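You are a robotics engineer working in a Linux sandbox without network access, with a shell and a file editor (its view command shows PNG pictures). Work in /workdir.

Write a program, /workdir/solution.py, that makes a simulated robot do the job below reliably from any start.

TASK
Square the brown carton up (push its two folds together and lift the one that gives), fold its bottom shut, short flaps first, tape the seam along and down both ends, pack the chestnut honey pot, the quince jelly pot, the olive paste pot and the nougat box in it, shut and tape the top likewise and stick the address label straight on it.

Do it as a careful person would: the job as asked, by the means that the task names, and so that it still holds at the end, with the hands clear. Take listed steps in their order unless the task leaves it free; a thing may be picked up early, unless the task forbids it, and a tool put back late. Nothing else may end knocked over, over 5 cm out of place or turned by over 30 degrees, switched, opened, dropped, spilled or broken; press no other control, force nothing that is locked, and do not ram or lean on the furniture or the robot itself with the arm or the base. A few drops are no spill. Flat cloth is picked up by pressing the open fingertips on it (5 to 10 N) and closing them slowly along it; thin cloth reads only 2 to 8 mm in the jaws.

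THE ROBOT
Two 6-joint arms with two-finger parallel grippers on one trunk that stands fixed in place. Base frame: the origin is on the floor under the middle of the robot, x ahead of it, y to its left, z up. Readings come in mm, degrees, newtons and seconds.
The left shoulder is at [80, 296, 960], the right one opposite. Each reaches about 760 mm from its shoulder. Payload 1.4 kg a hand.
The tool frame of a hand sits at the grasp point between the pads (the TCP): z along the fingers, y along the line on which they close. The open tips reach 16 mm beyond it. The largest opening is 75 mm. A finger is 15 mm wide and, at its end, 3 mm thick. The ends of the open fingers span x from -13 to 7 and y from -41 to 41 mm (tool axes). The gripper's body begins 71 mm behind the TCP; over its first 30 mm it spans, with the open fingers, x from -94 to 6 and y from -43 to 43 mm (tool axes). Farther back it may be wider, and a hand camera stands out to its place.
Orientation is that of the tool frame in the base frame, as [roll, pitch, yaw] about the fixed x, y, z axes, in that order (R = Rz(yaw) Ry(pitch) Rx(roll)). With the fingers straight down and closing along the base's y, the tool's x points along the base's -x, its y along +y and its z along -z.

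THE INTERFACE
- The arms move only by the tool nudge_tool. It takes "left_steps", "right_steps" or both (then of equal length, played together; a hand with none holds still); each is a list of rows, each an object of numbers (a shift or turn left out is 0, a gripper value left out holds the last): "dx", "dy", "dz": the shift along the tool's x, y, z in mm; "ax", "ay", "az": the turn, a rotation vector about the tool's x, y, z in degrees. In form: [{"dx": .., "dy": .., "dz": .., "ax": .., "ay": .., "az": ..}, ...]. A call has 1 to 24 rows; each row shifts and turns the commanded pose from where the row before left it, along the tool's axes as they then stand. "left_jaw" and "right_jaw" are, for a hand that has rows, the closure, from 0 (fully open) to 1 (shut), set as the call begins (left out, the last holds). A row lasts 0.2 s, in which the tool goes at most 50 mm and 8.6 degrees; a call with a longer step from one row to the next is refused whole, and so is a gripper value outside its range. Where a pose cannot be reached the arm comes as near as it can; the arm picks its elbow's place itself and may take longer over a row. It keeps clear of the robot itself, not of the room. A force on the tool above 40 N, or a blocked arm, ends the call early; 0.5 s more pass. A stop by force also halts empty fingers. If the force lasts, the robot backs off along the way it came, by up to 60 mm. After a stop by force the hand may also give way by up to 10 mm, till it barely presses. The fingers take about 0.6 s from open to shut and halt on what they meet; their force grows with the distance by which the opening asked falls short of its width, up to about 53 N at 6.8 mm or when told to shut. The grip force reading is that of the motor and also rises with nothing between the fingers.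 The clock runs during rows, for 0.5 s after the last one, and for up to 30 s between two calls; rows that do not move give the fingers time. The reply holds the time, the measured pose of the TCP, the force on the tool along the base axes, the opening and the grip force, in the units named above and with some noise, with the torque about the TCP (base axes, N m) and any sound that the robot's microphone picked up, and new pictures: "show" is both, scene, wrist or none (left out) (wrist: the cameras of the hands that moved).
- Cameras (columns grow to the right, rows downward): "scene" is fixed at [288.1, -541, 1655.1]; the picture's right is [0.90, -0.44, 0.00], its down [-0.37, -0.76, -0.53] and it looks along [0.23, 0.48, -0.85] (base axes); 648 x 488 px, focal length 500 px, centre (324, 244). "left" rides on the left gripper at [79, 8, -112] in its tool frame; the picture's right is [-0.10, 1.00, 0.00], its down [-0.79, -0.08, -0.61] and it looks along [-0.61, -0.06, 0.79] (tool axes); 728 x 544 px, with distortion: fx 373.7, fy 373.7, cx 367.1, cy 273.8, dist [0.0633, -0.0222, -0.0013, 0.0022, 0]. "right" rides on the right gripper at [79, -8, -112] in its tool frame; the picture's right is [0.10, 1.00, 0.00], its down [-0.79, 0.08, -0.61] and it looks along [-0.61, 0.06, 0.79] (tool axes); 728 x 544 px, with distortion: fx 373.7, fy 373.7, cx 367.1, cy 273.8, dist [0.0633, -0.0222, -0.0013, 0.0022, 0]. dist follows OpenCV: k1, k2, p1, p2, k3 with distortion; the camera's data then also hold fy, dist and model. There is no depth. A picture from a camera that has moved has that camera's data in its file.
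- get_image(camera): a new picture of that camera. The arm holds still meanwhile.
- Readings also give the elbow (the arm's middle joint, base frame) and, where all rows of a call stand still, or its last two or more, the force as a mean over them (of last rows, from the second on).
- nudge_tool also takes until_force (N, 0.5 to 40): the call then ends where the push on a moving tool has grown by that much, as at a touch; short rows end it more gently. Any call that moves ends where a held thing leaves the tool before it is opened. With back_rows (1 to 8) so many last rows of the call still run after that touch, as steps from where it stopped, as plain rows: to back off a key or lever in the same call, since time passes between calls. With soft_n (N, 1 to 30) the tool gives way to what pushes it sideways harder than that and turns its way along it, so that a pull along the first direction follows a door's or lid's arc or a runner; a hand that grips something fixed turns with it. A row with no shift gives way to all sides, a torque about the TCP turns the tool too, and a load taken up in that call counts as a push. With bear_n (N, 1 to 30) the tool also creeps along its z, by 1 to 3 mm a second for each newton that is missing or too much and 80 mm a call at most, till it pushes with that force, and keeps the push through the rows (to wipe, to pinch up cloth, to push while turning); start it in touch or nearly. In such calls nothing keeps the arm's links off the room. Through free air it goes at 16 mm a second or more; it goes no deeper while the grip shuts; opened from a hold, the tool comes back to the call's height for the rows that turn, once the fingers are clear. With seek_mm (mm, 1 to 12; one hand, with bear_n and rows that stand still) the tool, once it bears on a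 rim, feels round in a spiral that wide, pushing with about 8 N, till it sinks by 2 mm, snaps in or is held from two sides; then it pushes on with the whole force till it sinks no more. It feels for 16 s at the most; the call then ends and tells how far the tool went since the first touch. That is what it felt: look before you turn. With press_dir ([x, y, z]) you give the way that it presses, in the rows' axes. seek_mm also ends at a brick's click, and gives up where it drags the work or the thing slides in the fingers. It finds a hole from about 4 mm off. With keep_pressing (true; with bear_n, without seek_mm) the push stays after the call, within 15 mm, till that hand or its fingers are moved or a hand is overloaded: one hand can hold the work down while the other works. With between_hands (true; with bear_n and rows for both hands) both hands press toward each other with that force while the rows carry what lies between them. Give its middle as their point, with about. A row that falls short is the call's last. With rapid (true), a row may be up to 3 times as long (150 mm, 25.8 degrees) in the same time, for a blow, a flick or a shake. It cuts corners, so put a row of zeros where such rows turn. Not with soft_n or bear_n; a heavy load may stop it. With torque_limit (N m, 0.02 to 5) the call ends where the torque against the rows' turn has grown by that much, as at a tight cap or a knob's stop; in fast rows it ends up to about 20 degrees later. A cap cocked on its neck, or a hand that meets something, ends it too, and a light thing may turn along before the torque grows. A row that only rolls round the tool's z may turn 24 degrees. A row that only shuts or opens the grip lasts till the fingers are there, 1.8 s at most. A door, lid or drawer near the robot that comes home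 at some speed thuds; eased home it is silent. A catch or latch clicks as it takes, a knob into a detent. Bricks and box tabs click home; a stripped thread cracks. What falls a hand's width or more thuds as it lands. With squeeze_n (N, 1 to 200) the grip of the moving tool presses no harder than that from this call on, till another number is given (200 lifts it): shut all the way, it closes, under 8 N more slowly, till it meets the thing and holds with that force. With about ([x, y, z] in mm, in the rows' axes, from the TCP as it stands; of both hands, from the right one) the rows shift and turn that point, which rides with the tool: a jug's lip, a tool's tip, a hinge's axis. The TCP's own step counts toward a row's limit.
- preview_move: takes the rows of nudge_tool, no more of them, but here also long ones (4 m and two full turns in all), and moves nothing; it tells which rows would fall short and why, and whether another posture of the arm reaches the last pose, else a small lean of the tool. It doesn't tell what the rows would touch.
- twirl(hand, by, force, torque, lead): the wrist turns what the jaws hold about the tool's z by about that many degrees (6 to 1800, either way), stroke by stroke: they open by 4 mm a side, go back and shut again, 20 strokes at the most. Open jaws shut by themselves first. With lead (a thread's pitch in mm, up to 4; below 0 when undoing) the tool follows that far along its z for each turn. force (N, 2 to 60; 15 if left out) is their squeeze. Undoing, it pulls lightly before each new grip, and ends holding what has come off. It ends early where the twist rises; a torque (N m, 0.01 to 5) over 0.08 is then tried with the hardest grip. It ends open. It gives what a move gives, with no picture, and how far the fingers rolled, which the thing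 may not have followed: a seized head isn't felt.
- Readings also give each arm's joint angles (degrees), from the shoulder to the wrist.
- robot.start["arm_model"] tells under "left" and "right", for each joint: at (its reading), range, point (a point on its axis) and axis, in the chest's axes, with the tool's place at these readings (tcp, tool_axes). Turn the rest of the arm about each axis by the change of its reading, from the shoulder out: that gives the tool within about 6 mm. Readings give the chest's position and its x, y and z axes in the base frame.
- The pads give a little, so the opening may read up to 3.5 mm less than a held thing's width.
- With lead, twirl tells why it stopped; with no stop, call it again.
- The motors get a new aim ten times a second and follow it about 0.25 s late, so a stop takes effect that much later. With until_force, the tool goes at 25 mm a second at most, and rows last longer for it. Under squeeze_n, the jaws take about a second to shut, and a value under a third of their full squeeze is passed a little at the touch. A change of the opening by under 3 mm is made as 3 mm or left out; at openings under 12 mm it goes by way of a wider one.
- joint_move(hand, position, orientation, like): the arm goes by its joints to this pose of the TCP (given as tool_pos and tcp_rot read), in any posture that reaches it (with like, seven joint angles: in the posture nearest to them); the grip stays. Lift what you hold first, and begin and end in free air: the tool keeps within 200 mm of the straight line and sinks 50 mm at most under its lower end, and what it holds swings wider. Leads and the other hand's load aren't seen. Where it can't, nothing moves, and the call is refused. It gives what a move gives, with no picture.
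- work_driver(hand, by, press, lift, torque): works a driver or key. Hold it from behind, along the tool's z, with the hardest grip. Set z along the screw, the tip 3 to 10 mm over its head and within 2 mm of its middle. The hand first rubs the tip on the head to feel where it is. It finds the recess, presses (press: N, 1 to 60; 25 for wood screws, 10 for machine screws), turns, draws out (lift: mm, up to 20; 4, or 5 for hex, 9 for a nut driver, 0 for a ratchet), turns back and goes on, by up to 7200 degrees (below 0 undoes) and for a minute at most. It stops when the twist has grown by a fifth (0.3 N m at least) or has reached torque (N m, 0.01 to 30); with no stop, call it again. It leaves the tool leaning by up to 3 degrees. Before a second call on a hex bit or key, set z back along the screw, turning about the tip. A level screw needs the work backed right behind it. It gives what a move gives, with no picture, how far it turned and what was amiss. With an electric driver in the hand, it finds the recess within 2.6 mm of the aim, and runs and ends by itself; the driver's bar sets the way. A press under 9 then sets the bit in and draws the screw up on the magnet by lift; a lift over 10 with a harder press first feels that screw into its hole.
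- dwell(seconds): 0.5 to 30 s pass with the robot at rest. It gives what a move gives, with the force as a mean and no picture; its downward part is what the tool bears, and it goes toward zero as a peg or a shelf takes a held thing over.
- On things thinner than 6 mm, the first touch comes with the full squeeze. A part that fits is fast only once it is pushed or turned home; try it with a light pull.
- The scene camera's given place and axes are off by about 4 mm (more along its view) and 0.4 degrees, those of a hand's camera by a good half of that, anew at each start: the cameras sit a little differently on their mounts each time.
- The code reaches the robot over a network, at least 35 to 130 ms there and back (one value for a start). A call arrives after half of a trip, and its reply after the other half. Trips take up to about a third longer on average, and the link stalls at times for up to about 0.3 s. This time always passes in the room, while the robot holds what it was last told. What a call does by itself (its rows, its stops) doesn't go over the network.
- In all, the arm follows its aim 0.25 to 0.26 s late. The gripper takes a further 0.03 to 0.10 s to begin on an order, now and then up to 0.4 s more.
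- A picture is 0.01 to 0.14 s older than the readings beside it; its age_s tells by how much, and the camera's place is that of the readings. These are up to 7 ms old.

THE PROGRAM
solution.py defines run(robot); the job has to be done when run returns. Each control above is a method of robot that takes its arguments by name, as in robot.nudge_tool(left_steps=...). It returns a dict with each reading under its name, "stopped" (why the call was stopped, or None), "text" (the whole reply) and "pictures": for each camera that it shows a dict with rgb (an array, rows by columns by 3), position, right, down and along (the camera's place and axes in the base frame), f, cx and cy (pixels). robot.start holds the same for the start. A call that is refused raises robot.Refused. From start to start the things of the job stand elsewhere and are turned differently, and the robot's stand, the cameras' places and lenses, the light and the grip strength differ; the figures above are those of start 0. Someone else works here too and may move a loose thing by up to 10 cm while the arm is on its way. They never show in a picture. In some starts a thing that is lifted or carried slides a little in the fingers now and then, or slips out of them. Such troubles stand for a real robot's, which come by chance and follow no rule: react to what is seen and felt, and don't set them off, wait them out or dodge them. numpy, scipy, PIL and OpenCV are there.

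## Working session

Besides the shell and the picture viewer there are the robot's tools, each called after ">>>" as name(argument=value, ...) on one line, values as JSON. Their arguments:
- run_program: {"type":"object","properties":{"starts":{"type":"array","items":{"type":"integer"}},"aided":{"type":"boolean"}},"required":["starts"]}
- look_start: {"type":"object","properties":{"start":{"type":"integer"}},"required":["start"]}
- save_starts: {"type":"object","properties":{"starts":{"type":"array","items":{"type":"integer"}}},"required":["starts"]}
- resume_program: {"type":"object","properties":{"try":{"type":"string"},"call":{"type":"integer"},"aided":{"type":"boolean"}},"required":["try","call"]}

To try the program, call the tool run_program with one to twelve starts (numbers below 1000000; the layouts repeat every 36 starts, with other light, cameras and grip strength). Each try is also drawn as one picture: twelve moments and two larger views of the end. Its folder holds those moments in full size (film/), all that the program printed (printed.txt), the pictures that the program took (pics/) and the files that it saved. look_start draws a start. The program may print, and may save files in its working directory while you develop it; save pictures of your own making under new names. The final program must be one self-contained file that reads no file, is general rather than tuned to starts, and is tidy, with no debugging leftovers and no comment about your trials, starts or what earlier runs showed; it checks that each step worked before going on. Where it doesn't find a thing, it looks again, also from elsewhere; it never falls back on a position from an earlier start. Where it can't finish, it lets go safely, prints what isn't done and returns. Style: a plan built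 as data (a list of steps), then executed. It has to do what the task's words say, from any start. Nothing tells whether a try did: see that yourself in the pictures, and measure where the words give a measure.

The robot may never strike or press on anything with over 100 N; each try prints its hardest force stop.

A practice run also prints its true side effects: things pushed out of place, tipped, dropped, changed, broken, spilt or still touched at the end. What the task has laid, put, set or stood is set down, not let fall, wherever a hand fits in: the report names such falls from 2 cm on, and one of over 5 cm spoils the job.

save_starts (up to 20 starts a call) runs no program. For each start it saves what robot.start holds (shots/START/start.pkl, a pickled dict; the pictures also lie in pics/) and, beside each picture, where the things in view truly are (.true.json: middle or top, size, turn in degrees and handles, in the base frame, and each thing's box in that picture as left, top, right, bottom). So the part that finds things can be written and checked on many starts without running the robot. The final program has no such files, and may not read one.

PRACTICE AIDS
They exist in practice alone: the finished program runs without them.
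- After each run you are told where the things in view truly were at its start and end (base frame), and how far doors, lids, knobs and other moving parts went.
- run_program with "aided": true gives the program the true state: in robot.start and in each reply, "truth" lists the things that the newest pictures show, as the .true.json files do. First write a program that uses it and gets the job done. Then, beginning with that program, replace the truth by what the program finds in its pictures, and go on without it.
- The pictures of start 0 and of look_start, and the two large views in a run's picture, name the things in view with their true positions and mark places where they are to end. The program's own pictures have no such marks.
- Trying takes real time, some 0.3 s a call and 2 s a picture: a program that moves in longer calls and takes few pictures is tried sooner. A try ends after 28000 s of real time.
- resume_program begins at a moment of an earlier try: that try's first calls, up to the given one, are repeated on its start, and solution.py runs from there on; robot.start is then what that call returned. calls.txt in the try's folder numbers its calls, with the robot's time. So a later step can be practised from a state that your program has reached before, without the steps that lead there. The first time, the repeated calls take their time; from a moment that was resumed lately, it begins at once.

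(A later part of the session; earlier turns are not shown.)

```bash
cd /workdir && cat src/i_tape.py src/g_flaps.py
```

```text
    # ---- the tape

    def find_gun(self):
        rig, views = self.rig, [self.rig.picture('scene')]
        for y in (-520, -400, -640, -250):
            gun = spot_gun(views) if self.gun is None else self.gun
            target = vec(450, y, TABLE) if gun is None else place(gun, (-140, 45, 0))
            views += filter(None, [rig.look(RIGHT, target, vec(0.3, (y + 520) / 400, -1), 330)])
            self.gun = spot_gun(views)
            if self.gun is not None and len(views) > 1:
                rig.things['gun'], self.views = gun_boxes(self.gun), views
                return
        raise Trouble('the tape gun is not to be seen')

    def turn_gun(self, goal):
        """Takes the gun by its handle and slides it over the table till it lies at the goal."""
        rig, random, count = self.rig, self.rig.random, 2000
        lean, along = random.uniform(-35, 35, count), random.uniform(-270, -195, count)
        grips = gun_grasp(lean, random.choice([0, 180], count), along)
        ways = np.array([self.gun, self.gun, *between(self.gun, goal, 30, 12), goal]) @ grips[:, None]
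        ways[:, [0, -1]] = ways[:, [0, -1]] @ pose(-55 * Z)
        way = ways[rig.choose(RIGHT, ways, 0.5 * np.abs(lean) + 0.3 * np.abs(along + 215), ['gun'], 55, [])]
        if not 17 < self.grasp(RIGHT, way[0], way[1], 55, 30) < 26:
            raise Trouble('the gun\'s handle is not in the fingers')
        rig.move({RIGHT: way[2:-1]}, twist=4)
        rig.settle({RIGHT: way[-2]})
        self.gun, rig.things['gun'] = goal, gun_boxes(goal)
        self.let_go(RIGHT, 55)

    def return_gun(self):
        """Lays the gun as it lay before it was used."""
        for _ in range(3):
            self.find_gun()
            off = change_between(self.gun @ GUN_MIDDLE, self.gun_home @ GUN_MIDDLE)
            if norm(off[:3]) < 20 and norm(off[3:]) < 10:
                return
            self.turn_gun(self.gun_home)
        raise Trouble('the gun is not back in its place')

    def take_gun(self):
        """Takes the gun with the hand's camera toward the roller; turns it first if the wrist can't get round."""
        rig, hold = self.rig, gun_grasp(15)
        for _ in range(3):
            self.find_gun()
            self.gun_home = self.gun if self.gun_home is None else self.gun_home
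            if rig[RIGHT].reach(self.gun @ hold)[1] > 8:
                break
            moves, far = table_moves(place(self.gun, (-215, 32, 0)), 120, 30, range(0, 91, 5))
            goals = moves @ self.gun
            outlines = GUN_OUTLINE @ np.swapaxes(goals[:, :3, :3], 1, 2) + goals[:, None, :3, 3]
            gap = np.min([apart(outlines, corners) for corners in self.screens('gun')], 0)
            cost = (0.3 * far + 10 * np.maximum(16 - rig[RIGHT].reach(goals @ hold)[1], 0) + np.maximum(70 - gap, 0)
                    + np.maximum(self.front + 10 - outlines[..., 0].min(1), 0))
            print('turn', change_between(self.gun @ GUN_MIDDLE, goals[cost.argmin()] @ GUN_MIDDLE), gap[cost.argmin()].round())
            self.turn_gun(goals[cost.argmin()])
        if not 17 < self.grasp(RIGHT, self.gun @ hold @ pose(-50 * Z), self.gun @ hold, 55, 200) < 26:
            raise Trouble('the gun\'s handle is not in the fingers')
        self.gun_in_hand = inverse(hold)
        rig[RIGHT].carry('gun', gun_balls(self.gun_in_hand))
        rig.shift(RIGHT, 60 * Z, step=10)

    def hold_shut(self, end):
        """The left hand's open fingers press both long flaps down, near the seam's left end."""
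        rig, carton, seam, count = self.rig, self.carton, seam_of(self.carton), 600
        slant, flip = rig.random.uniform(10, 55, (count, 1, 1)), rig.random.choice([-1, 1], (count, 1, 1))
        rotation = axes(-Z * cos(slant) - seam[:3, 0] * sin(slant), y=seam[:3, 1] * flip)
        ways = touching(place(seam, [(199, 0, height) for height in (85, 40, 0)]), Z, rotation)
        shut = carton.changed(flaps=np.where(np.arange(2)[:, None] == end, 90, carton.flaps))
        way = self.pick(LEFT, [carton, shut, shut], (ways, np.abs(slant.ravel() - 35)), 60)
        rig.travel(LEFT, way[0], jaws={LEFT: 75}, margin=15)
        rig.guide(LEFT, TIP)
        rig.glide({LEFT: way[0]})
        rig.glide({LEFT: way[1]}, step=7)
        rig.glide({LEFT: way[2]}, {LEFT: -6 * Z}, jaws={LEFT: 44}, squeeze_n=30)
        rig.glide({LEFT: way[2]}, {LEFT: -12 * Z})
        self.keep(shut)

    def holding(self, row, by=0.0):
        """The right hand's frame for a row of the stroke, shifted along the seam."""
        seam = seam_of(self.carton)
        return gun_at(place(seam, (row[0] + by, 0, row[1])), seam[:3, 0], float(row[2])) @ inverse(self.gun_in_hand)

    def roll(self, rows, by=0.0):
        for row in rows:
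            off = self.rig.glide({RIGHT: self.holding(row, by)}, {RIGHT: row[3] * seam_of(self.carton)[:3, 0] - row[4] * Z})
            HOOK(self, row, off)

    def roll_up_to_wall(self, rows):
        """Goes through rows and on till the roller bears on the end wall. Tells how far along the seam it went on."""
        self.roll(rows[:-1])
        return rows[-1][3] * self.rig.feel(RIGHT, self.holding(rows[-1]), rows[-1][3] * seam_of(self.carton)[:3, 0])

    def hold_beside_seam(self):
        """The left fingertips hold the carton down where the gun can pass them."""
        rig, count = self.rig, 3000
        rotation, lean = self.leaning(count, 0.6)
        spots = place(seam_of(self.carton), rig.random.uniform((110, -70, 0), (190, -45, 0), (count, 3)))
        ways = np.stack([touching(spots + height * Z, Z, rotation) for height in (40, 0, 0, 0)], 1)
        passing = rig.joints(RIGHT, np.array([*map(self.holding, STROKE['round the edge'][:2] + STROKE['cut'][::3])]))
        way = ways[rig.choose(LEFT, ways, 0.2 * lean, ['carton'], 0, self.carton.boxes(), 25, other=passing)]
        rig.travel(LEFT, way[0], jaws={LEFT: 0}, margin=15)
        self.press(LEFT, way[:2], 12)

    def tape(self):
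        """Rolls the tape up the right end, along the seam and down the left end, and cuts it there."""
        rig = self.rig
        rig.travel(RIGHT, self.holding(STROKE['to the end'][0]), step=25, twist=6)
        rig.guide(RIGHT, self.gun_in_hand[:3, 3])
        rig.heard.clear()
        HOOK(self, 'inhand')
        self.roll(STROKE['up'], self.roll_up_to_wall(STROKE['to the end']))
        self.roll(STROKE['along'])
        self.lift_off(LEFT)
        rig.park(LEFT)
        HOOK(self, 'inhand')
        self.roll(STROKE['on'])
        self.hold_beside_seam()
        wall = self.roll_up_to_wall(STROKE['round the edge'])
        self.roll(STROKE['down'], wall)
        torn = rig.heard.count('snap')
        for row in STROKE['cut']:
            if rig.heard.count('snap') == torn:
                self.roll([row], wall)
                lean = row[2]
        self.roll([(258, -42, lean - 3, 0, 0), (275, -37, 35, 0, 0)], wall)
        HOOK(self, 'inhand')
        self.lift_off(LEFT)
        rig.park(LEFT)
        rig.shift(RIGHT, 90 * Z)
        print('rips', rig.heard.count('rip'), torn, rig.heard.count('snap'))

    def put_gun(self):
        rig, frame = self.rig, self.gun @ inverse(self.gun_in_hand)
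        rig.travel(RIGHT, shifted(frame, 50 * Z), step=25, twist=6)
        rig.guide(RIGHT, self.gun_in_hand[:3, 3])
        for height in (25, 8, -2):
            rig.glide({RIGHT: shifted(frame, height * Z)})
        rig[RIGHT].carry()
        rig.move({RIGHT: frame}, jaws={RIGHT: 55}, hold=3)
        rig.move({RIGHT: frame @ pose(-70 * Z)})

    def seal(self, end):
        self.take_gun()
        HOOK(self, 'gun')
        self.hold_shut(end)
        HOOK(self, 'held')
        self.tape()
        self.put_gun()
        self.find_carton([RIGHT], shear=0.3, flaps=2)
        self.check_tape()

    def check_tape(self):
        """Looks at both ends of the seam for the tape that runs over them."""
        rig, seam, scores = self.rig, seam_of(self.carton), []
        for hand, frame in ((RIGHT, seam), (LEFT, seam @ pose((LENGTH + 2 * CARD) * X, spin(2, 180)))):
            views = [view for view in [rig.look(hand, frame[:3, 3], frame[:3, 0] - Z, 260)] if view]
            HOOK(self, 'taped', views, frame)
            moves = frame @ pose(np.outer(range(-10, 11, 5), Y))
            for points in ([(x, y, 0) for x in range(10, 111, 20) for y in (-8, 8)],
                           [(0, y, z) for z in (-10, -20) for y in (-8, 8)]):
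                scores.append(match(views, [('tape', points, 1)], moves).max())
            rig.park(hand)
        print('tape seen', np.array(scores) * 10)

    # ---- the flaps

    def sides(self):
        """The walls at the seam's left and right end, the far one and the near one."""
        return [self.carton.wall_toward(way) for way in (SEAM, -SEAM, FAR, -FAR)]

    def folding(self, end, *stages, start=None):
        """The carton at moments on its way through stages of flap angles; the first moment comes twice."""
        states = [start or self.carton] * 2
        for goals in stages:
            start = states[-1].flaps[end]
            count = int(max(abs(goal - start[wall]) for wall, goal in goals.items()) / 14) + 1
            states += [states[-1].folded(end, {wall: start[wall] + k / count * (goal - start[wall])
                                               for wall, goal in goals.items()}) for k in range(1, count + 1)]
        return states

    def pinches(self, states, end, wall, corner=None, count=4000):
        """Ways for a hand to pinch a flap and go with it, beginning clear of it; and their cost.

        It is taken at its free edge, or at the corner that lies toward a direction.
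        """
        random, flaps = self.rig.random, [state.flap(end, wall) for state in states]
        along, slant = random.uniform(-1, 1, count) * (flaps[0].half[0] - 20), random.uniform(-62, 62, count)
        depth, cost = np.full(count, 20.0), 0.1 * np.abs(slant)
        if corner is not None:
            sign, depth = np.sign(flaps[0].frame[:3, 0] @ corner), random.uniform(16, 30, count)
            along, slant = sign * (flaps[0].half[0] - random.uniform(14, 24, count)), sign * (65 + slant / 3)
        rotation = spin(1, slant) @ DOWN @ spin(2, random.choice([0, 180], count))
        grips = pose(np.outer(along, X) + np.outer(FLAP / 2 - depth, Z), rotation)
        ways = np.array([flap.frame for flap in flaps]) @ grips[:, None]
        ways[:, 0] = ways[:, 0] @ pose(-52 * Z)
        return ways, cost

    def pinch(self, hand, way):
        if not 1.2 < self.grasp(hand, way[0], way[1], 32, 30) < 6:
            raise Trouble('the flap is not in the fingers')

    def pushes(self, states, end, wall, outs, sideways, toward, width=0.0, count=4000):
        """Ways for a fingertip to follow a flap, beginning clear of it; and their cost.

        The tip slips from outs[0] to outs[1] from the hinge, at a place in the range sideways, counted from
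        the flap's middle toward a direction. Of open fingers, the outer one pushes and both end level.
        """
        random, outward = self.rig.random, states[0].outward(wall)
        side = np.cross(Z, outward) * np.sign(np.cross(Z, outward) @ toward)
        angles = np.array([state.flaps[end, wall] for state in states])
        share = (angles - angles[0]) / (angles[-1] - angles[0])
        points, normals = map(np.array, zip(*[state.on_flap(end, wall, out) for state, out
                                              in zip(states, outs[0] + share * (outs[1] - outs[0]))]))
        points[0] += 12 * normals[0] + 30 * Z
        points[1] += 6 * normals[1]
        points = points + random.uniform(*sideways, (count, 1, 1)) * side
        first = random.uniform(-15, 55, count)
        last = np.zeros(count) if width else random.uniform(-25, 55, count)
        lean = (first[:, None] + np.outer(last - first, share))[..., None]
        slant = random.uniform(-50, 50, (count, 1, 1)) + random.uniform(-25, 25, (count, 1, 1)) * (1 - share[:, None])
        pointing = -(outward * sin(lean) + Z * cos(lean)) * cos(slant) + side * sin(slant)
        if width:
            flip = random.choice([-1, 1], (count, 1, 1))
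            rotation = axes(pointing, y=outward * flip)
            points = points - rotation[..., 1] * flip * (width / 2 + TIP_HALF[1])
        else:
            rotation = axes(pointing, random.normal(0, 1, (count, 1, 3)) * (1, 1, 0))
        return touching(points, normals, rotation), 0.2 * np.abs(first - 25) + 0.1 * np.abs(slant[:, -1, 0])

    def bend(self, states, end, walls, corner=None):
        """Each hand pinches the flap of its wall and takes it through the carton's states; they keep hold."""
        rig, ways, other = self.rig, {}, None
        for hand, wall in walls.items():
            skip = ['other'] * (other is None and len(walls) > 1)
            ways[hand] = self.pick(hand, states, self.pinches(states, end, wall, corner), 16, skip, other)
            other = rig[hand].reach(ways[hand])[0]
        for hand, way in ways.items():
            self.pinch(hand, way)
        rig.move({hand: way[2:-1] for hand, way in ways.items()}, step=7, twist=3.5, hold=15)
        rig.settle({hand: way[-2] for hand, way in ways.items()})
        print('   bent', *[change_between(rig[hand].tool, way[-2]) for hand, way in ways.items()], *[rig[hand].force for hand in ways])
        rig.move({hand: way[-1] for hand, way in ways.items()}, step=7, twist=3.5)
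        self.keep(states[-1])

    def lean_flap(self, end, wall):
        """The right hand leans a short flap in and keeps hold; it pulls the carton square and into place meanwhile."""
        carton = self.carton
        square = carton.opened_to(135 - carton.opened / 2, (wall + 2) % 4)
        states = [carton, carton, square] + [square.folded(end, {wall: angle})
                                             for angle in np.linspace(carton.flaps[end, wall], 52, 6)[1:]]
        there = states[-1].changed(opened=90).placed(self.bench, self.sides()[0], SEAM)
        self.bend(states + [there, there.folded(end, {wall: 30})], end, {RIGHT: wall})

    def span_flaps(self, end, carton, skip=()):
        """How the right hand's open fingers push the right short flap down and come to rest on both."""
        _, right, far, _ = self.sides()
        states = self.folding(end, {right: 97}, start=carton)
        with self.rig.keeping_free([carton.folded(end, {far: angle}).flap(end, far) for angle in (20, 40, 60, 80)]):
            return states, self.pick(RIGHT, states, self.pushes(states, end, right, (63, 72), (15, 55), -FAR, 75), 75, skip)

    def lean_left_flap(self, end):
        left = self.sides()[0]
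        if self.carton.flaps[end, left] < 18:
            self.spread_long_flaps(end, -2 if self.troubled else 2.5)
            self.lean_flap(end, left)
            self.let_go(RIGHT)
            self.find_carton([RIGHT], shear=4, flaps=3)
        if self.carton.flaps[end, left] < 18:
            raise Trouble('the short flap does not go in')

    def spread_long_flaps(self, end, most):
        """Bends the long flaps out if they lean in by more than an angle, so that the short ones pass between them."""
        for wall in self.sides()[2:]:
            if self.carton.flaps[end, wall] > most:
                states = self.folding(end, {wall: -20}, {wall: -8})
                self.let_go(first_possible(lambda hand: self.bend(states, end, {hand: wall}) or hand, (RIGHT, LEFT)))
                self.clear_hands()

    def fold_short_flaps(self, end):
        """Folds both short flaps down and leans the far long one over them, which keeps them there."""
        rig, (left, right, far, near) = self.rig, self.sides()
        if self.carton.flaps[end, far] > 22:
            return self.keep(self.carton.folded(end, {left: 86, right: 86}))
        if self.carton.flaps[end, right] < 18:
            self.lean_flap(end, right)
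            self.find_carton([LEFT], shear=3, flaps=3, reach=30)
        else:
            self.bring_to(self.bench)
            self.keep(self.carton.folded(end, {left: 25, right: 25}))
        HOOK(self, 'locked')
        states = self.folding(end, {left: 101})
        later = rig.joints(RIGHT, self.span_flaps(end, states[-1], ['other'])[1])
        with rig.keeping_free([Balls(*rig[RIGHT].balls(later[[0, 2, 4, -1]], 75))]):
            way = self.pick(LEFT, states, self.pushes(states, end, left, (40, 32), (-55, 55), FAR))
        self.follow({LEFT: way}, {LEFT: 0}, states[-1], 6)
        self.release(RIGHT)
        self.find_carton([RIGHT], shear=2, flaps=4, reach=30)
        HOOK(self, 'shortL')
        states, way = self.span_flaps(end, self.carton)
        self.follow({RIGHT: way}, {RIGHT: 75}, states[-1])
        rig.back_off(LEFT, 40)
        self.keep(self.carton.folded(end, {left: 95}))
        HOOK(self, 'shorts')
        try:
            self.lean_long_flap(end, far)
        finally:
            rig.move({RIGHT: way[-2::-1]}, step=14)
        self.keep(self.carton.folded(end, {left: 86, right: 86}))
        rig.park(RIGHT)
        self.let_go(LEFT)
        self.find_carton([LEFT], shear=2, flaps=4)
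        if self.carton.flaps[end, far] < 22:
            raise Trouble('the long flap does not stay over the short ones')

    def fold_long_flaps(self, end):
        far, near = self.sides()[2:]
        self.bring_to(self.bench)
        if self.carton.flaps[end, near] < 22:
            self.lean_long_flap(end, near)
            self.let_go(LEFT)
            self.find_carton([LEFT], shear=2, flaps=4)
        HOOK(self, 'long')
        self.crease(end)
        if self.carton.flaps[end, [far, near]].min() < 38:
            raise Trouble('the long flaps spring back too far')

    def lean_long_flap(self, end, wall):
        """The left hand takes a long flap by its corner, bends it as far as there is room and keeps hold."""
        def bend(angle):
            states = self.folding(end, {wall: angle}) + [self.carton.folded(end, {wall: 0.6 * angle})]
            self.bend(states, end, {LEFT: wall}, SEAM)
        first_possible(bend, (70, 63, 57, 52, 47))

    def crease(self, end):
        """Presses both leaning long flaps right down, from opposite sides, so that they spring back less."""
        rig, (far, near) = self.rig, self.sides()[2:]
        states = self.folding(end, {far: 89, near: 89})
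        top = pose(self.carton.frame[:3, 3] + HINGE[FRONT] * Z, axes(Z, SEAM))
        rig.grip(LEFT, 0)
        with rig.keeping_free([block((-300, -30), (-200, 200), (100, 400), top)]):
            left = self.pick(LEFT, states, self.pushes(states, end, far, (65, 60), (0, 15), SEAM), skip=['other'])
        right = self.pick(RIGHT, states, self.pushes(states, end, near, (65, 60), (-15, 0), SEAM),
                          other=rig[LEFT].reach(left)[0])
        self.follow({LEFT: left, RIGHT: right}, {LEFT: 0, RIGHT: 0}, self.carton.folded(end, {far: 48, near: 48}))
        rig.robot.dwell(seconds=8)
        rig.move({LEFT: left[-2::-1], RIGHT: right[-2::-1]}, step=14)
        rig.park(LEFT)
        self.find_carton([RIGHT], shear=1, flaps=4, reach=30)

    # ---- turning over

    def clasps(self, path, wall, spot, count=3000):
        """Ways for shut fingertips to press on a wall and go with the carton, beginning and ending clear; and their cost.

        The spot is given in the carton's axes, from the wall's middle. The hand may tip less than the carton,
        which then swings on the fingertips by its own weight.
        """
        random, frames = self.rig.random, np.array([state.boxes()[wall].frame for state in path])
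        own_axes = frames[0, :3, :3].T @ path[0].frame[:3, :3]
        around, slant, lag = random.uniform((0, 25, 0), (360, 72, 0.7), (count, 1, 3)).T[..., None].swapaxes(1, 2)
        rotation = axes((X * cos(around) + Z * sin(around)) * sin(slant) + Y * cos(slant), random.normal(0, 1, (count, 1, 3)))
        rotation = spin(1, own_axes[1, 0] * lag[..., 0] * [path[0].tipped - state.tipped for state in path]) @ rotation
        grips = touching(own_axes @ spot - CARD / 2 * Y, -Y, rotation)
        grips[:, [0, -1]] = shifted(grips[:, [0, -1]], -22 * Y)
        return frames @ grips, (0.3 * np.abs(slant - 45) + 40 * lag).ravel()

    def tip_over(self, goal, spot, lift=14.0):
        """Takes the carton between both hands' fingertips and sets it down as the goal shows it."""
        rig, start = self.rig, self.carton
        change = np.r_[goal.spot[:2] - start.spot[:2], wrap(goal.spot[2] - start.spot[2])]
        path = [start] * 2 + [start.changed(spot=start.spot + change * k, lift=lift,
                                            tipped=start.tipped + k * (goal.tipped - start.tipped))
                              for k in np.linspace(0, 1, 7)] + [goal] * 2
        walls = dict(zip(HANDS, self.sides()))
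        ways = {hand: self.pick(hand, path, self.clasps(path, wall, spot), 0, ['other']) for hand, wall in walls.items()}
        for hand, way in ways.items():
            rig.travel(hand, way[0], jaws={hand: 0}, margin=15)
            rig.guide(hand, TIP)
        for k, force in [(0, 0), (1, 0), (1, 3), *((k, 12) for k in range(1, len(path) - 1)), (-2, 0), (-1, 0)]:
            off = rig.glide({hand: way[k] for hand, way in ways.items()},
                            {hand: -force * path[k].outward(wall) for hand, wall in walls.items()})
            HOOK(self, k, off)
        self.keep(goal)
        self.find_carton([RIGHT], shear=1, flaps=3)

    def bring_to(self, middle):
        """Slides the carton to a place, with its seam the usual way, unless it stands so."""
        goal = self.carton.placed(middle, self.sides()[0], SEAM)
        if norm(goal.rim() - self.carton.rim()).max() > 45:
            self.tip_over(goal, (0, 0, 0), 0)

    def turn_upright(self):
        self.make_room()
        left = self.sides()[0]
        for tipped, middle, spot in ((0, self.bench, (0, 60, 22)), (-90, self.packing, (0, -10, 32))):
            if self.carton.tipped > tipped:
                self.tip_over(self.carton.changed(tipped=tipped).placed(middle, left, SEAM), spot)

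    def swing_short_flaps(self, angle, rest, middle):
        """Both hands bend the short top flaps to an angle, from which they spring back, and draw the carton to a place."""
        left, right = self.sides()[:2]
        states = self.folding(TOP, {left: angle, right: angle}) + [self.carton.folded(TOP, {left: rest, right: rest})]
        self.bend(states + [states[-1].placed(middle, left, SEAM)] * 2, TOP, {LEFT: left, RIGHT: right})
        for hand in HANDS:
            self.let_go(hand)
        self.rig.park(LEFT)
        self.find_carton([RIGHT], shear=0.3, flaps=5)

    def raise_short_flaps(self):
        for name in GOODS:
            self.rig.things.pop(name, None)
        self.spread_long_flaps(TOP, 1.3)
        first_possible(lambda angle: self.swing_short_flaps(angle, KEPT * angle - 12, self.bench), (18, 10, 3))

    def open_out(self):
        self.swing_short_flaps(-52, -28, self.packing)
        self.rig.park(RIGHT)
```

```bash
cd /workdir/dev && cat sim.py | head -120; cat dv.py
```

```text
"""whole plan on an ideal robot with known layouts: planning failures"""
import sys,io,contextlib,multiprocessing as mp
from dv import *
import dv
WORLDS=pickle.load(open('/workdir/dev/worlds.pkl','rb'))
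class Blank:
    pass
class Fake:
    Refused=KeyError
    def __init__(s,start): s.start=start; s.n=0; s.rows=0; s.pics=0
    def reply(s):
        r={'stopped':None,'text':s.__dict__.pop('text',''),'t':0}; s.n+=1
        for h in HANDS:
            r[h+'_tool_pos']=s.T[h][:3,3].tolist(); r[h+'_tcp_rot']=Rotation.from_matrix(s.T[h][:3,:3]).as_euler('xyz',degrees=True).tolist(); r[h+'_width']=s.w[h]; r[h+'_wrist_force']=[0,0,0]; r[h+'_gripper_force']=0
        return r
    def nudge_tool(s,**k):
        s.rows+=max(len(k.get(h+'_steps',[])) for h in HANDS)
        for h in HANDS:
            for r in k.get(h+'_steps',[]):
                d=vec(r['dx'],r['dy'],r['dz']); a=vec(r['ax'],r['ay'],r['az']); assert norm(d)<=50 and norm(a)<=8.6,r
                s.T[h]=s.T[h]@pose(d,turn(a))
            if h+'_jaw' in k:
                s.w[h]=75*(1-k[h+'_jaw'])
                if k[h+'_jaw']==1 and 'squeeze_n' in k:
                    p=s.job.rig[h].goal[:3,3][None]; d={n:min(b.distance(p)[0] for b in bs) for n,bs in s.job.rig.things.items() if bs}; n=min(d,key=d.get)
                    s.w[h]=0.2 if d[n]>8 else {'gun':21.8,'carton':2.9,NOUGAT:38.7,HONEY:51,OLIVE:51,QUINCE:51}.get(n,.2)
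        return s.reply()
    def dwell(s,**k): return s.reply()
class F2:
    def __init__(s,shape,guess,*a,**k): s.values=np.array(guess,float); s.quality=1; s.matched=100; s.doubt=s.values*0
def patch(fake):
    dv.Fit=main.Fit=F2; main.GIVE*=0; main.STICK*=0
    main.Rig.feel=lambda *a:7.0; main.swing_flaps=lambda c,*a:c
    main.match=lambda views,marks,frames:np.ones(len(frames))
    def pic(s,c): fake.pics+=1; return Blank()
    main.Rig.picture=pic
    main.spot_gun=lambda *a:fake.job.gun if fake.job.gun is not None else fake.world['gun']
    main.spot_label=lambda *a:fake.world['label']; main.spot_leaflet=lambda *a:fake.world['leaflet']
    main.spot_good=lambda n,*a:fake.job.rig.things[n][0] if n in fake.job.rig.things else good_at(n,*fake.world['goods'][n])
    main.HOOK=lambda *a:None
    main.spot_flat_carton=lambda v:fake.job.carton.spot
    main.table_edge=lambda v,o,*a:-fake.world['front'] if o[0] else fake.world['side']
    if os.path.exists('/workdir/dev/simx.py'): exec(open('/workdir/dev/simx.py').read(),dict(globals(),fake=fake))
def make(s):
    fake=Fake(pickle.load(open(f'/workdir/shots/{s%36}/start.pkl','rb'))); fake.world=WORLDS[s%36]; patch(fake); job=fake.job=Job(fake); rig=job.rig; rig.random=np.random.default_rng(s)
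    fake.T={h:rig[h].aim for h in HANDS}; fake.w={h:75 for h in HANDS}
    rig.things['unknown']=[block((170,1000),(-800,600),(TABLE,TABLE+85)),block((640,1000),(-600,200),(TABLE,1050))]
    for h in HANDS: rig[h].calibrate(rig.random.normal(0,1,17)*ARM_SPREAD*.7); rig.park(h)
    job.keep(Carton(fake.world['spot'])); job.views=[Blank()]; return job
def one(s,plan=None,verbose=False):
    out=io.StringIO(); t=time.time(); msg='ok'
    with contextlib.redirect_stdout(sys.stdout if verbose else out):
        job=make(s); marks=[]
        for name,f,*a in (plan or PLAN[1:int(os.environ.get("UNTIL",99))]):
            print('>>',name,job.rig.robot.n,round(time.time()-t,1))
            try: f(job,*a)
            except Trouble as e:
                msg=f'{name}: {e} @'+'/'.join(x.name for x in traceback.extract_tb(e.__traceback__)[1:-1]); break
    open(f'/tmp/sim_{s}.txt','w').write(out.getvalue()); rb=job.rig.robot
    return f"{s} {msg} [{rb.n}c {rb.rows}r {rb.pics}p {time.time()-t:.0f}s aside{out.getvalue().count('aside')} b{job.bench.astype(int)} p{job.packing.astype(int)}]"
if __name__=='__main__':
    S=[int(a) for a in sys.argv[1:]] or range(36)
    if len(S)==1: print(one(S[0],verbose=True))
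    else:
        with mp.Pool(2) as p:
            for r in p.imap(one,S): print(r,flush=True)
"""development harness: checkpoints, logging"""
import sys, pickle, os, time, traceback, gzip
sys.path.insert(0,'/workdir/dev')
from main import *
import main
np.set_printoptions(precision=1,suppress=True,linewidth=220)
class Proxy:
    def __init__(s,r,n=0): s._r=r; s.n=n; s.start=r.start; s.Refused=r.Refused; s.truth={}; s.t=0; s.fresh={}
    def __getattr__(s,k):
        f=getattr(s._r,k)
        def g(**kw):
            r=f(**kw); s.n+=1; s.t=r.get('t',s.t)
            if r.get('truth'): s.fresh={t['name']:t for t in r['truth']}; s.truth.update(s.fresh)
            if r.get('stopped'): print(f'  STOP#{s.n}',r['stopped'][:110])
            for l in r.get('text','').split('\n'):
                if not l.startswith(('heard: rip','left_','right_','t:','chest','left joints','right joints','stopped','taken','force stops','stops so')) and l.strip() and 'stops so far' not in l: print(f'  #{s.n}',l[:150])
            return r
        return g
def state(job,tag='',cams=('scene',),gun=False,names=()):
    rb=job.rig.robot; T={}; vs=[]
    for c in cams: vs.append(job.rig.picture(c)); T.update(rb.fresh)
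    o=f'{tag} #{rb.n} |'
    for n,t in sorted(T.items(),key=lambda k:(k[0].split()[-2:],k[0])):
        if n=='brown carton': o+=f" C{[int(v) for v in t['centre']]} y{t['yaw']:.0f} t{t['tilt']}"
        elif 'flap' in n or 'wall' in n:
            if n.endswith(('right wall','back wall')) and 'brown carton left wall' in T: continue
            o+=' '+''.join(w[0] for w in n.split()[2:]).replace('bf','B').replace('tf','T')+f"{t['now']:.0f}"
        elif ('gun' in n and gun) or ('tape' in n and 'gun' not in n) or any(k in n for k in names): o+=f" {n[:10]}{t.get('centre')} y{t.get('yaw')} t{t.get('tilt')}"
    print(o); return vs
def rep(job,h,tag=''):
    a=job.rig[h]; e=change_between(a.tool,a.goal)
    print(f'{tag} {h[0]} p{a.tool[:3,3]} lag{e[:3]} {e[3:]} F{a.force} w{a.width} q{a.q.round().astype(int)}')
def save(job,name):
    rb=job.rig.robot; job.rig.robot=None; keep={k:job.__dict__.pop(k) for k in ('views','fit') if k in job.__dict__}
    pickle.dump((job,rb.n,rb.truth),open(f'ck_{name}.pkl','wb')); job.rig.robot=rb; job.__dict__.update(keep); print(f'== {name} call {rb.n} t{rb.t}')
def restore(robot,run,name):
    job,n,truth=pickle.load(open(f'/workdir/runs/{run}/ck_{name}.pkl','rb')); job.rig.robot=Proxy(robot,n); job.rig.robot.truth=truth
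    for k,v in Job.__new__(Job).__dict__.items(): pass
    job.__dict__.setdefault('gun',None); job.rig.__dict__.setdefault('heard',[]); c=job.carton
    if c is not None and 'tipped' not in c.__dict__: job.keep(Carton(np.r_[place(c.frame,c.folds()[:2].mean(0))[:2],yaw_of(c.frame[:3,2])],c.opened))
    return job
def begin(robot):
    rb=Proxy(robot); rb.truth={t['name']:t for t in robot.start.get('truth',[])}; return Job(rb)
def dump(obj,name):
    for v in obj.get('views',[]): v.likeness={}; v.colours=v.colours.astype(np.float16)
    pickle.dump(obj,open(name,'wb'))
    for v in obj.get('views',[]): v.colours=v.colours.astype(np.float32)
def undump(name):
    obj=pickle.load(open(name,'rb'))
    for v in obj.get('views',[]): v.colours=v.colours.astype(np.float32)
    return obj
def draw(view,parts=(),frame=None,col=(255,0,255),im=None,wire=False):
    if im is None:
        im=view.rgb[:,:,::-1].copy(); cv2.drawContours(im,cv2.findContours(view.hidden,1,1)[0],-1,(255,255,0),1)
    if wire:
        for p in parts: cv2.polylines(im,[cv2.convexHull(np.clip(view.project(p,frame)*8,-2e5,2e5).astype(np.int32))],True,col,1,shift=3)
    elif len(parts): cv2.drawContours(im,cv2.findContours(view.outline(parts,frame),1,1)[0],-1,col,1)
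    return im
def truth_things(job):
    T=job.rig.robot.truth; job.rig.things.pop('unknown',None)
    for n,t in T.items():
        if 'centre' in t and 'size' in t and 'carton' not in n and 'label' not in n.replace('label feeder','') and 'gun' not in n:
            job.rig.things[n]=[Box(flat_pose(*t['centre'][:2],t['yaw'],t['centre'][2]),t['size'])]
    print(list(job.rig.things))
def tip_pose(point,rotation): return pose(point-rotation@TIP,rotation)
def pad_pose(point,rotation,width,side): return pose(point-rotation@vec(-1,side*width/2,15),rotation)
def check(job,h,T,skip=('table','carton','other'),w=None):
    q,room=job.rig[h].reach(T); c=job.rig.clearance(h,q,skip=skip,width=w); print(h,q.round(),round(float(room)),round(float(c))); return room>0 and c>-3
def tilts(rig,n,z,spread,x=None):
    zz=unit(unit(z)+rig.random.normal(0,1,(n,3))*rig.random.uniform(0,spread,(n,1)))
    R=axes(zz,rig.random.normal(0,1,(n,3)) if x is None else np.broadcast_to(x,(n,3))+rig.random.normal(0,spread,(n,3)))
    return R,np.degrees(np.arccos(np.clip(zz@unit(z),-1,1)))
def spot_of(job):
    x,y,yaw=job.carton.spot; F=flat_pose(x,y,yaw,0)
    return (lambda s,u,z: place(F,[u,110-s,z])),F[:3,0],F[:3,1]
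def now(job,*names):
    T=job.rig.robot.truth; return [T.get('brown carton '+n,{}).get('now') for n in names]
def cs(job,tag=''):
    c=job.carton; print(f'{tag} fit {c.spot} o{c.opened:.0f} B{c.flaps[0].round().astype(int)} T{c.flaps[1].round().astype(int)} q{job.fit.quality:.2f}/{job.fit.matched}')
def sheet(job,views,name,parts=None,scale=.6,cols=3):
    ims=[cv2.resize(draw(v,job.carton.parts() if parts is None else parts,wire=True),(int(728*scale),int(544*scale)),interpolation=cv2.INTER_AREA) for v in views]
    ims+=[ims[0]*0]*(-len(ims)%min(cols,len(ims))); cv2.imwrite(name,np.vstack([np.hstack(ims[i:i+cols]) for i in range(0,len(ims),cols)]))
def why(rig,hand,ways,cost=0,skip=(),width=None,work=None,margin=0,need=0,other=None,apart=0):
    q,room=rig[hand].reach(ways); ok=np.where(room.min(1)>3)[0]; print(' WHY',hand,'reach',len(ok),'of',len(q),'per pt',(room>3).sum(0))
    if not len(ok): k=room.min(1).argmax(); print('  best room',room[k],q[k,room[k].argmin()]); return
    ok=ok[:1200]; g=np.concatenate([rig.clearance(hand,q[p],skip,width,work,other) for p in np.array_split(ok,len(ok)//40+1)]); print('  clear per pt',(g>0).sum(0))
    k=ok[g.min(1).argmax()]; m,r=rig[hand].balls(q[k],width); out=[]
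    for n,bs in [('trunk',TRUNK),*rig.things.items(),('work',work or [])]:
        if n in skip: continue
        for i,b in enumerate(bs):
            d=b.distance(m)-r
            if n=='work': d[...,-20:]+=MAY_TOUCH
            j=np.unravel_index(d.argmin(),d.shape); out.append((round(float(d.min())),n,i,'pt',int(j[0]),'ball',int(j[1])))
    o=rig[LEFT if hand==RIGHT else RIGHT].balls(other); d=(norm(m[...,:,None,:]-o[0][...,None,:,:])-o[1]-r[:,None]-8); j=np.unravel_index(d.argmin(),d.shape); out.append((round(float(d.min())),'other',[int(v) for v in j]))
    print('  gaps',g[g.min(1).argmax()],'z',ways[k,0,:3,2]*100,ways[k,-1,:3,2]*100,sorted(out,key=lambda v:v[0])[:3])
_choose=Rig.choose
def _c(s,*a,**k):
    try: return _choose(s,*a,**k)
    except Trouble:
        if VERBOSE[0]: why(s,*a,**k)
        raise
Rig.choose=_c; VERBOSE=[True]
def gun_truth(job):
    t=[t for n,t in job.rig.robot.truth.items() if 'gun' in n][0]; return flat_pose(*t['centre'][:2],t['yaw'],749)@pose((141,-50.5,0))
def tq(job,h): return np.array(job.rig.reply.get(h+'_ft_torque',[0,0,0]))*10
def others(job,skip=('carton','pot','nougat','feeder','leaflet')):
    for n,t in job.rig.robot.fresh.items():
        if not any(k in n for k in skip): print('   ',{k:v for k,v in t.items() if k not in('box',)})
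def snap(job,name,target,direction,dist=260,hand=LEFT,**k):
    v=job.rig.look(hand,target,direction,dist,**k)
    if v is not None: cv2.imwrite(name,v.rgb[:,:,::-1])
    else: print('no view',name)
    return v
LOG=[]
_play=Rig.play
def _p(s,rows,*a,**k):
    r=_play(s,rows,*a,**k)
    if 0: LOG.append(dict(hand=h,aim=s[h].aim,read=s[h].read,force=s[h].force,torque=np.array(s.reply.get(h+'_ft_torque',[0,0,0])),tag=TAG[0]))
    return r
Rig.play=_p; TAG=['']
def tube(job,tag=''):
    rb=job.rig.robot; job.rig.picture('scene'); T=rb.fresh
    ax=[t['axis'] for n,t in T.items() if n.endswith('wall')]
    print(tag,f'#{rb.n}','axis',ax[:1],{n.split()[2][0]:[int(v) for v in t['centre']] for n,t in T.items() if n.endswith('wall')},[int(v) for v in T.get('brown carton',{}).get('centre',[])])
def truth_goods(job):
    for n in GOODS:
        t=job.rig.robot.truth[n]; job.rig.things[n]=[good_at(n,t['centre'][0]-4,t['centre'][1]-2,t['yaw'])]
def goods(job,tag='',cams=('scene',)):
    T={}
    for c in cams: job.rig.picture(c); T.update(job.rig.robot.fresh)
    print(tag,*[f"{n[:3]}{[int(v) for v in t['centre']]} t{t['tilt']}" for n,t in T.items() if n in GOODS or n=='brown carton'])
def pack_views(job,views,name,**more):
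    out=[dict(camera=v.camera,frame=v.frame,focal=v.focal,centre=v.centre,q=v.q,read=v.read,cast=job.rig.casts[v.camera],rgb=cv2.imencode('.jpg',v.rgb[:,:,::-1],[cv2.IMWRITE_JPEG_QUALITY,97,cv2.IMWRITE_JPEG_SAMPLING_FACTOR,cv2.IMWRITE_JPEG_SAMPLING_FACTOR_444])[1],hidden=cv2.imencode('.png',v.hidden)[1]) for v in views if v is not None]
    pickle.dump(dict(views=out,truth=job.rig.robot.truth,**more),open(name,'wb'))
def load_views(name):
    o=pickle.load(open(name,'rb')); vs=[]
    for d in o['views']:
        F=d['frame']; v=View(d['camera'],dict(rgb=cv2.imdecode(d['rgb'],1)[:,:,::-1],f=d['focal'][0],fy=d['focal'][1],cx=d['centre'][0],cy=d['centre'][1],position=F[:3,3],right=F[:3,0],down=F[:3,1],along=F[:3,2]),d['cast'])
        v.hidden=cv2.imdecode(d['hidden'],0); v.q=d['q']; v.read=d['read']; vs.append(v)
    o['views']=vs; return o
```

```bash
cd /workdir/dev && OMP_NUM_THREADS=1 OPENBLAS_NUM_THREADS=1 timeout 570 python sim.py 0 3 6 10 19 24 13 30 17 5 2>&1 | cut -c1-220
```

```text
0 ok [664c 4719r 86p 46s aside1 b[ 420 -120] p[405 -45]]
3 ok [668c 4634r 86p 47s aside0 b[ 420 -120] p[380 -55]]
6 ok [677c 4678r 88p 43s aside2 b[ 390 -120] p[380 -55]]
10 fold the long top flaps over them: the left hand has no room at [230. -51. 905.] @fold_long_flaps/lean_long_flap/first_possible/bend/bend/pick/_c [521c 3580r 70p 54s aside2 b[ 370 -120] p[370 -55]]
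19 ok [692c 4782r 88p 54s aside3 b[ 395 -135] p[355 -75]]
24 ok [673c 4624r 86p 66s aside2 b[ 385 -140] p[350 -85]]
13 ok [676c 4654r 88p 50s aside2 b[ 420 -120] p[380 -55]]
30 tape its bottom: the left hand has no room at [486. -53. 956.] @seal/tape/hold_beside_seam/_c [264c 1900r 39p 16s aside1 b[ 455 -110] p[455 -10]]
17 ok [692c 4782r 90p 52s aside3 b[ 420 -120] p[380 -55]]
5 ok [662c 4625r 86p 64s aside1 b[ 420 -120] p[380 -55]]
```

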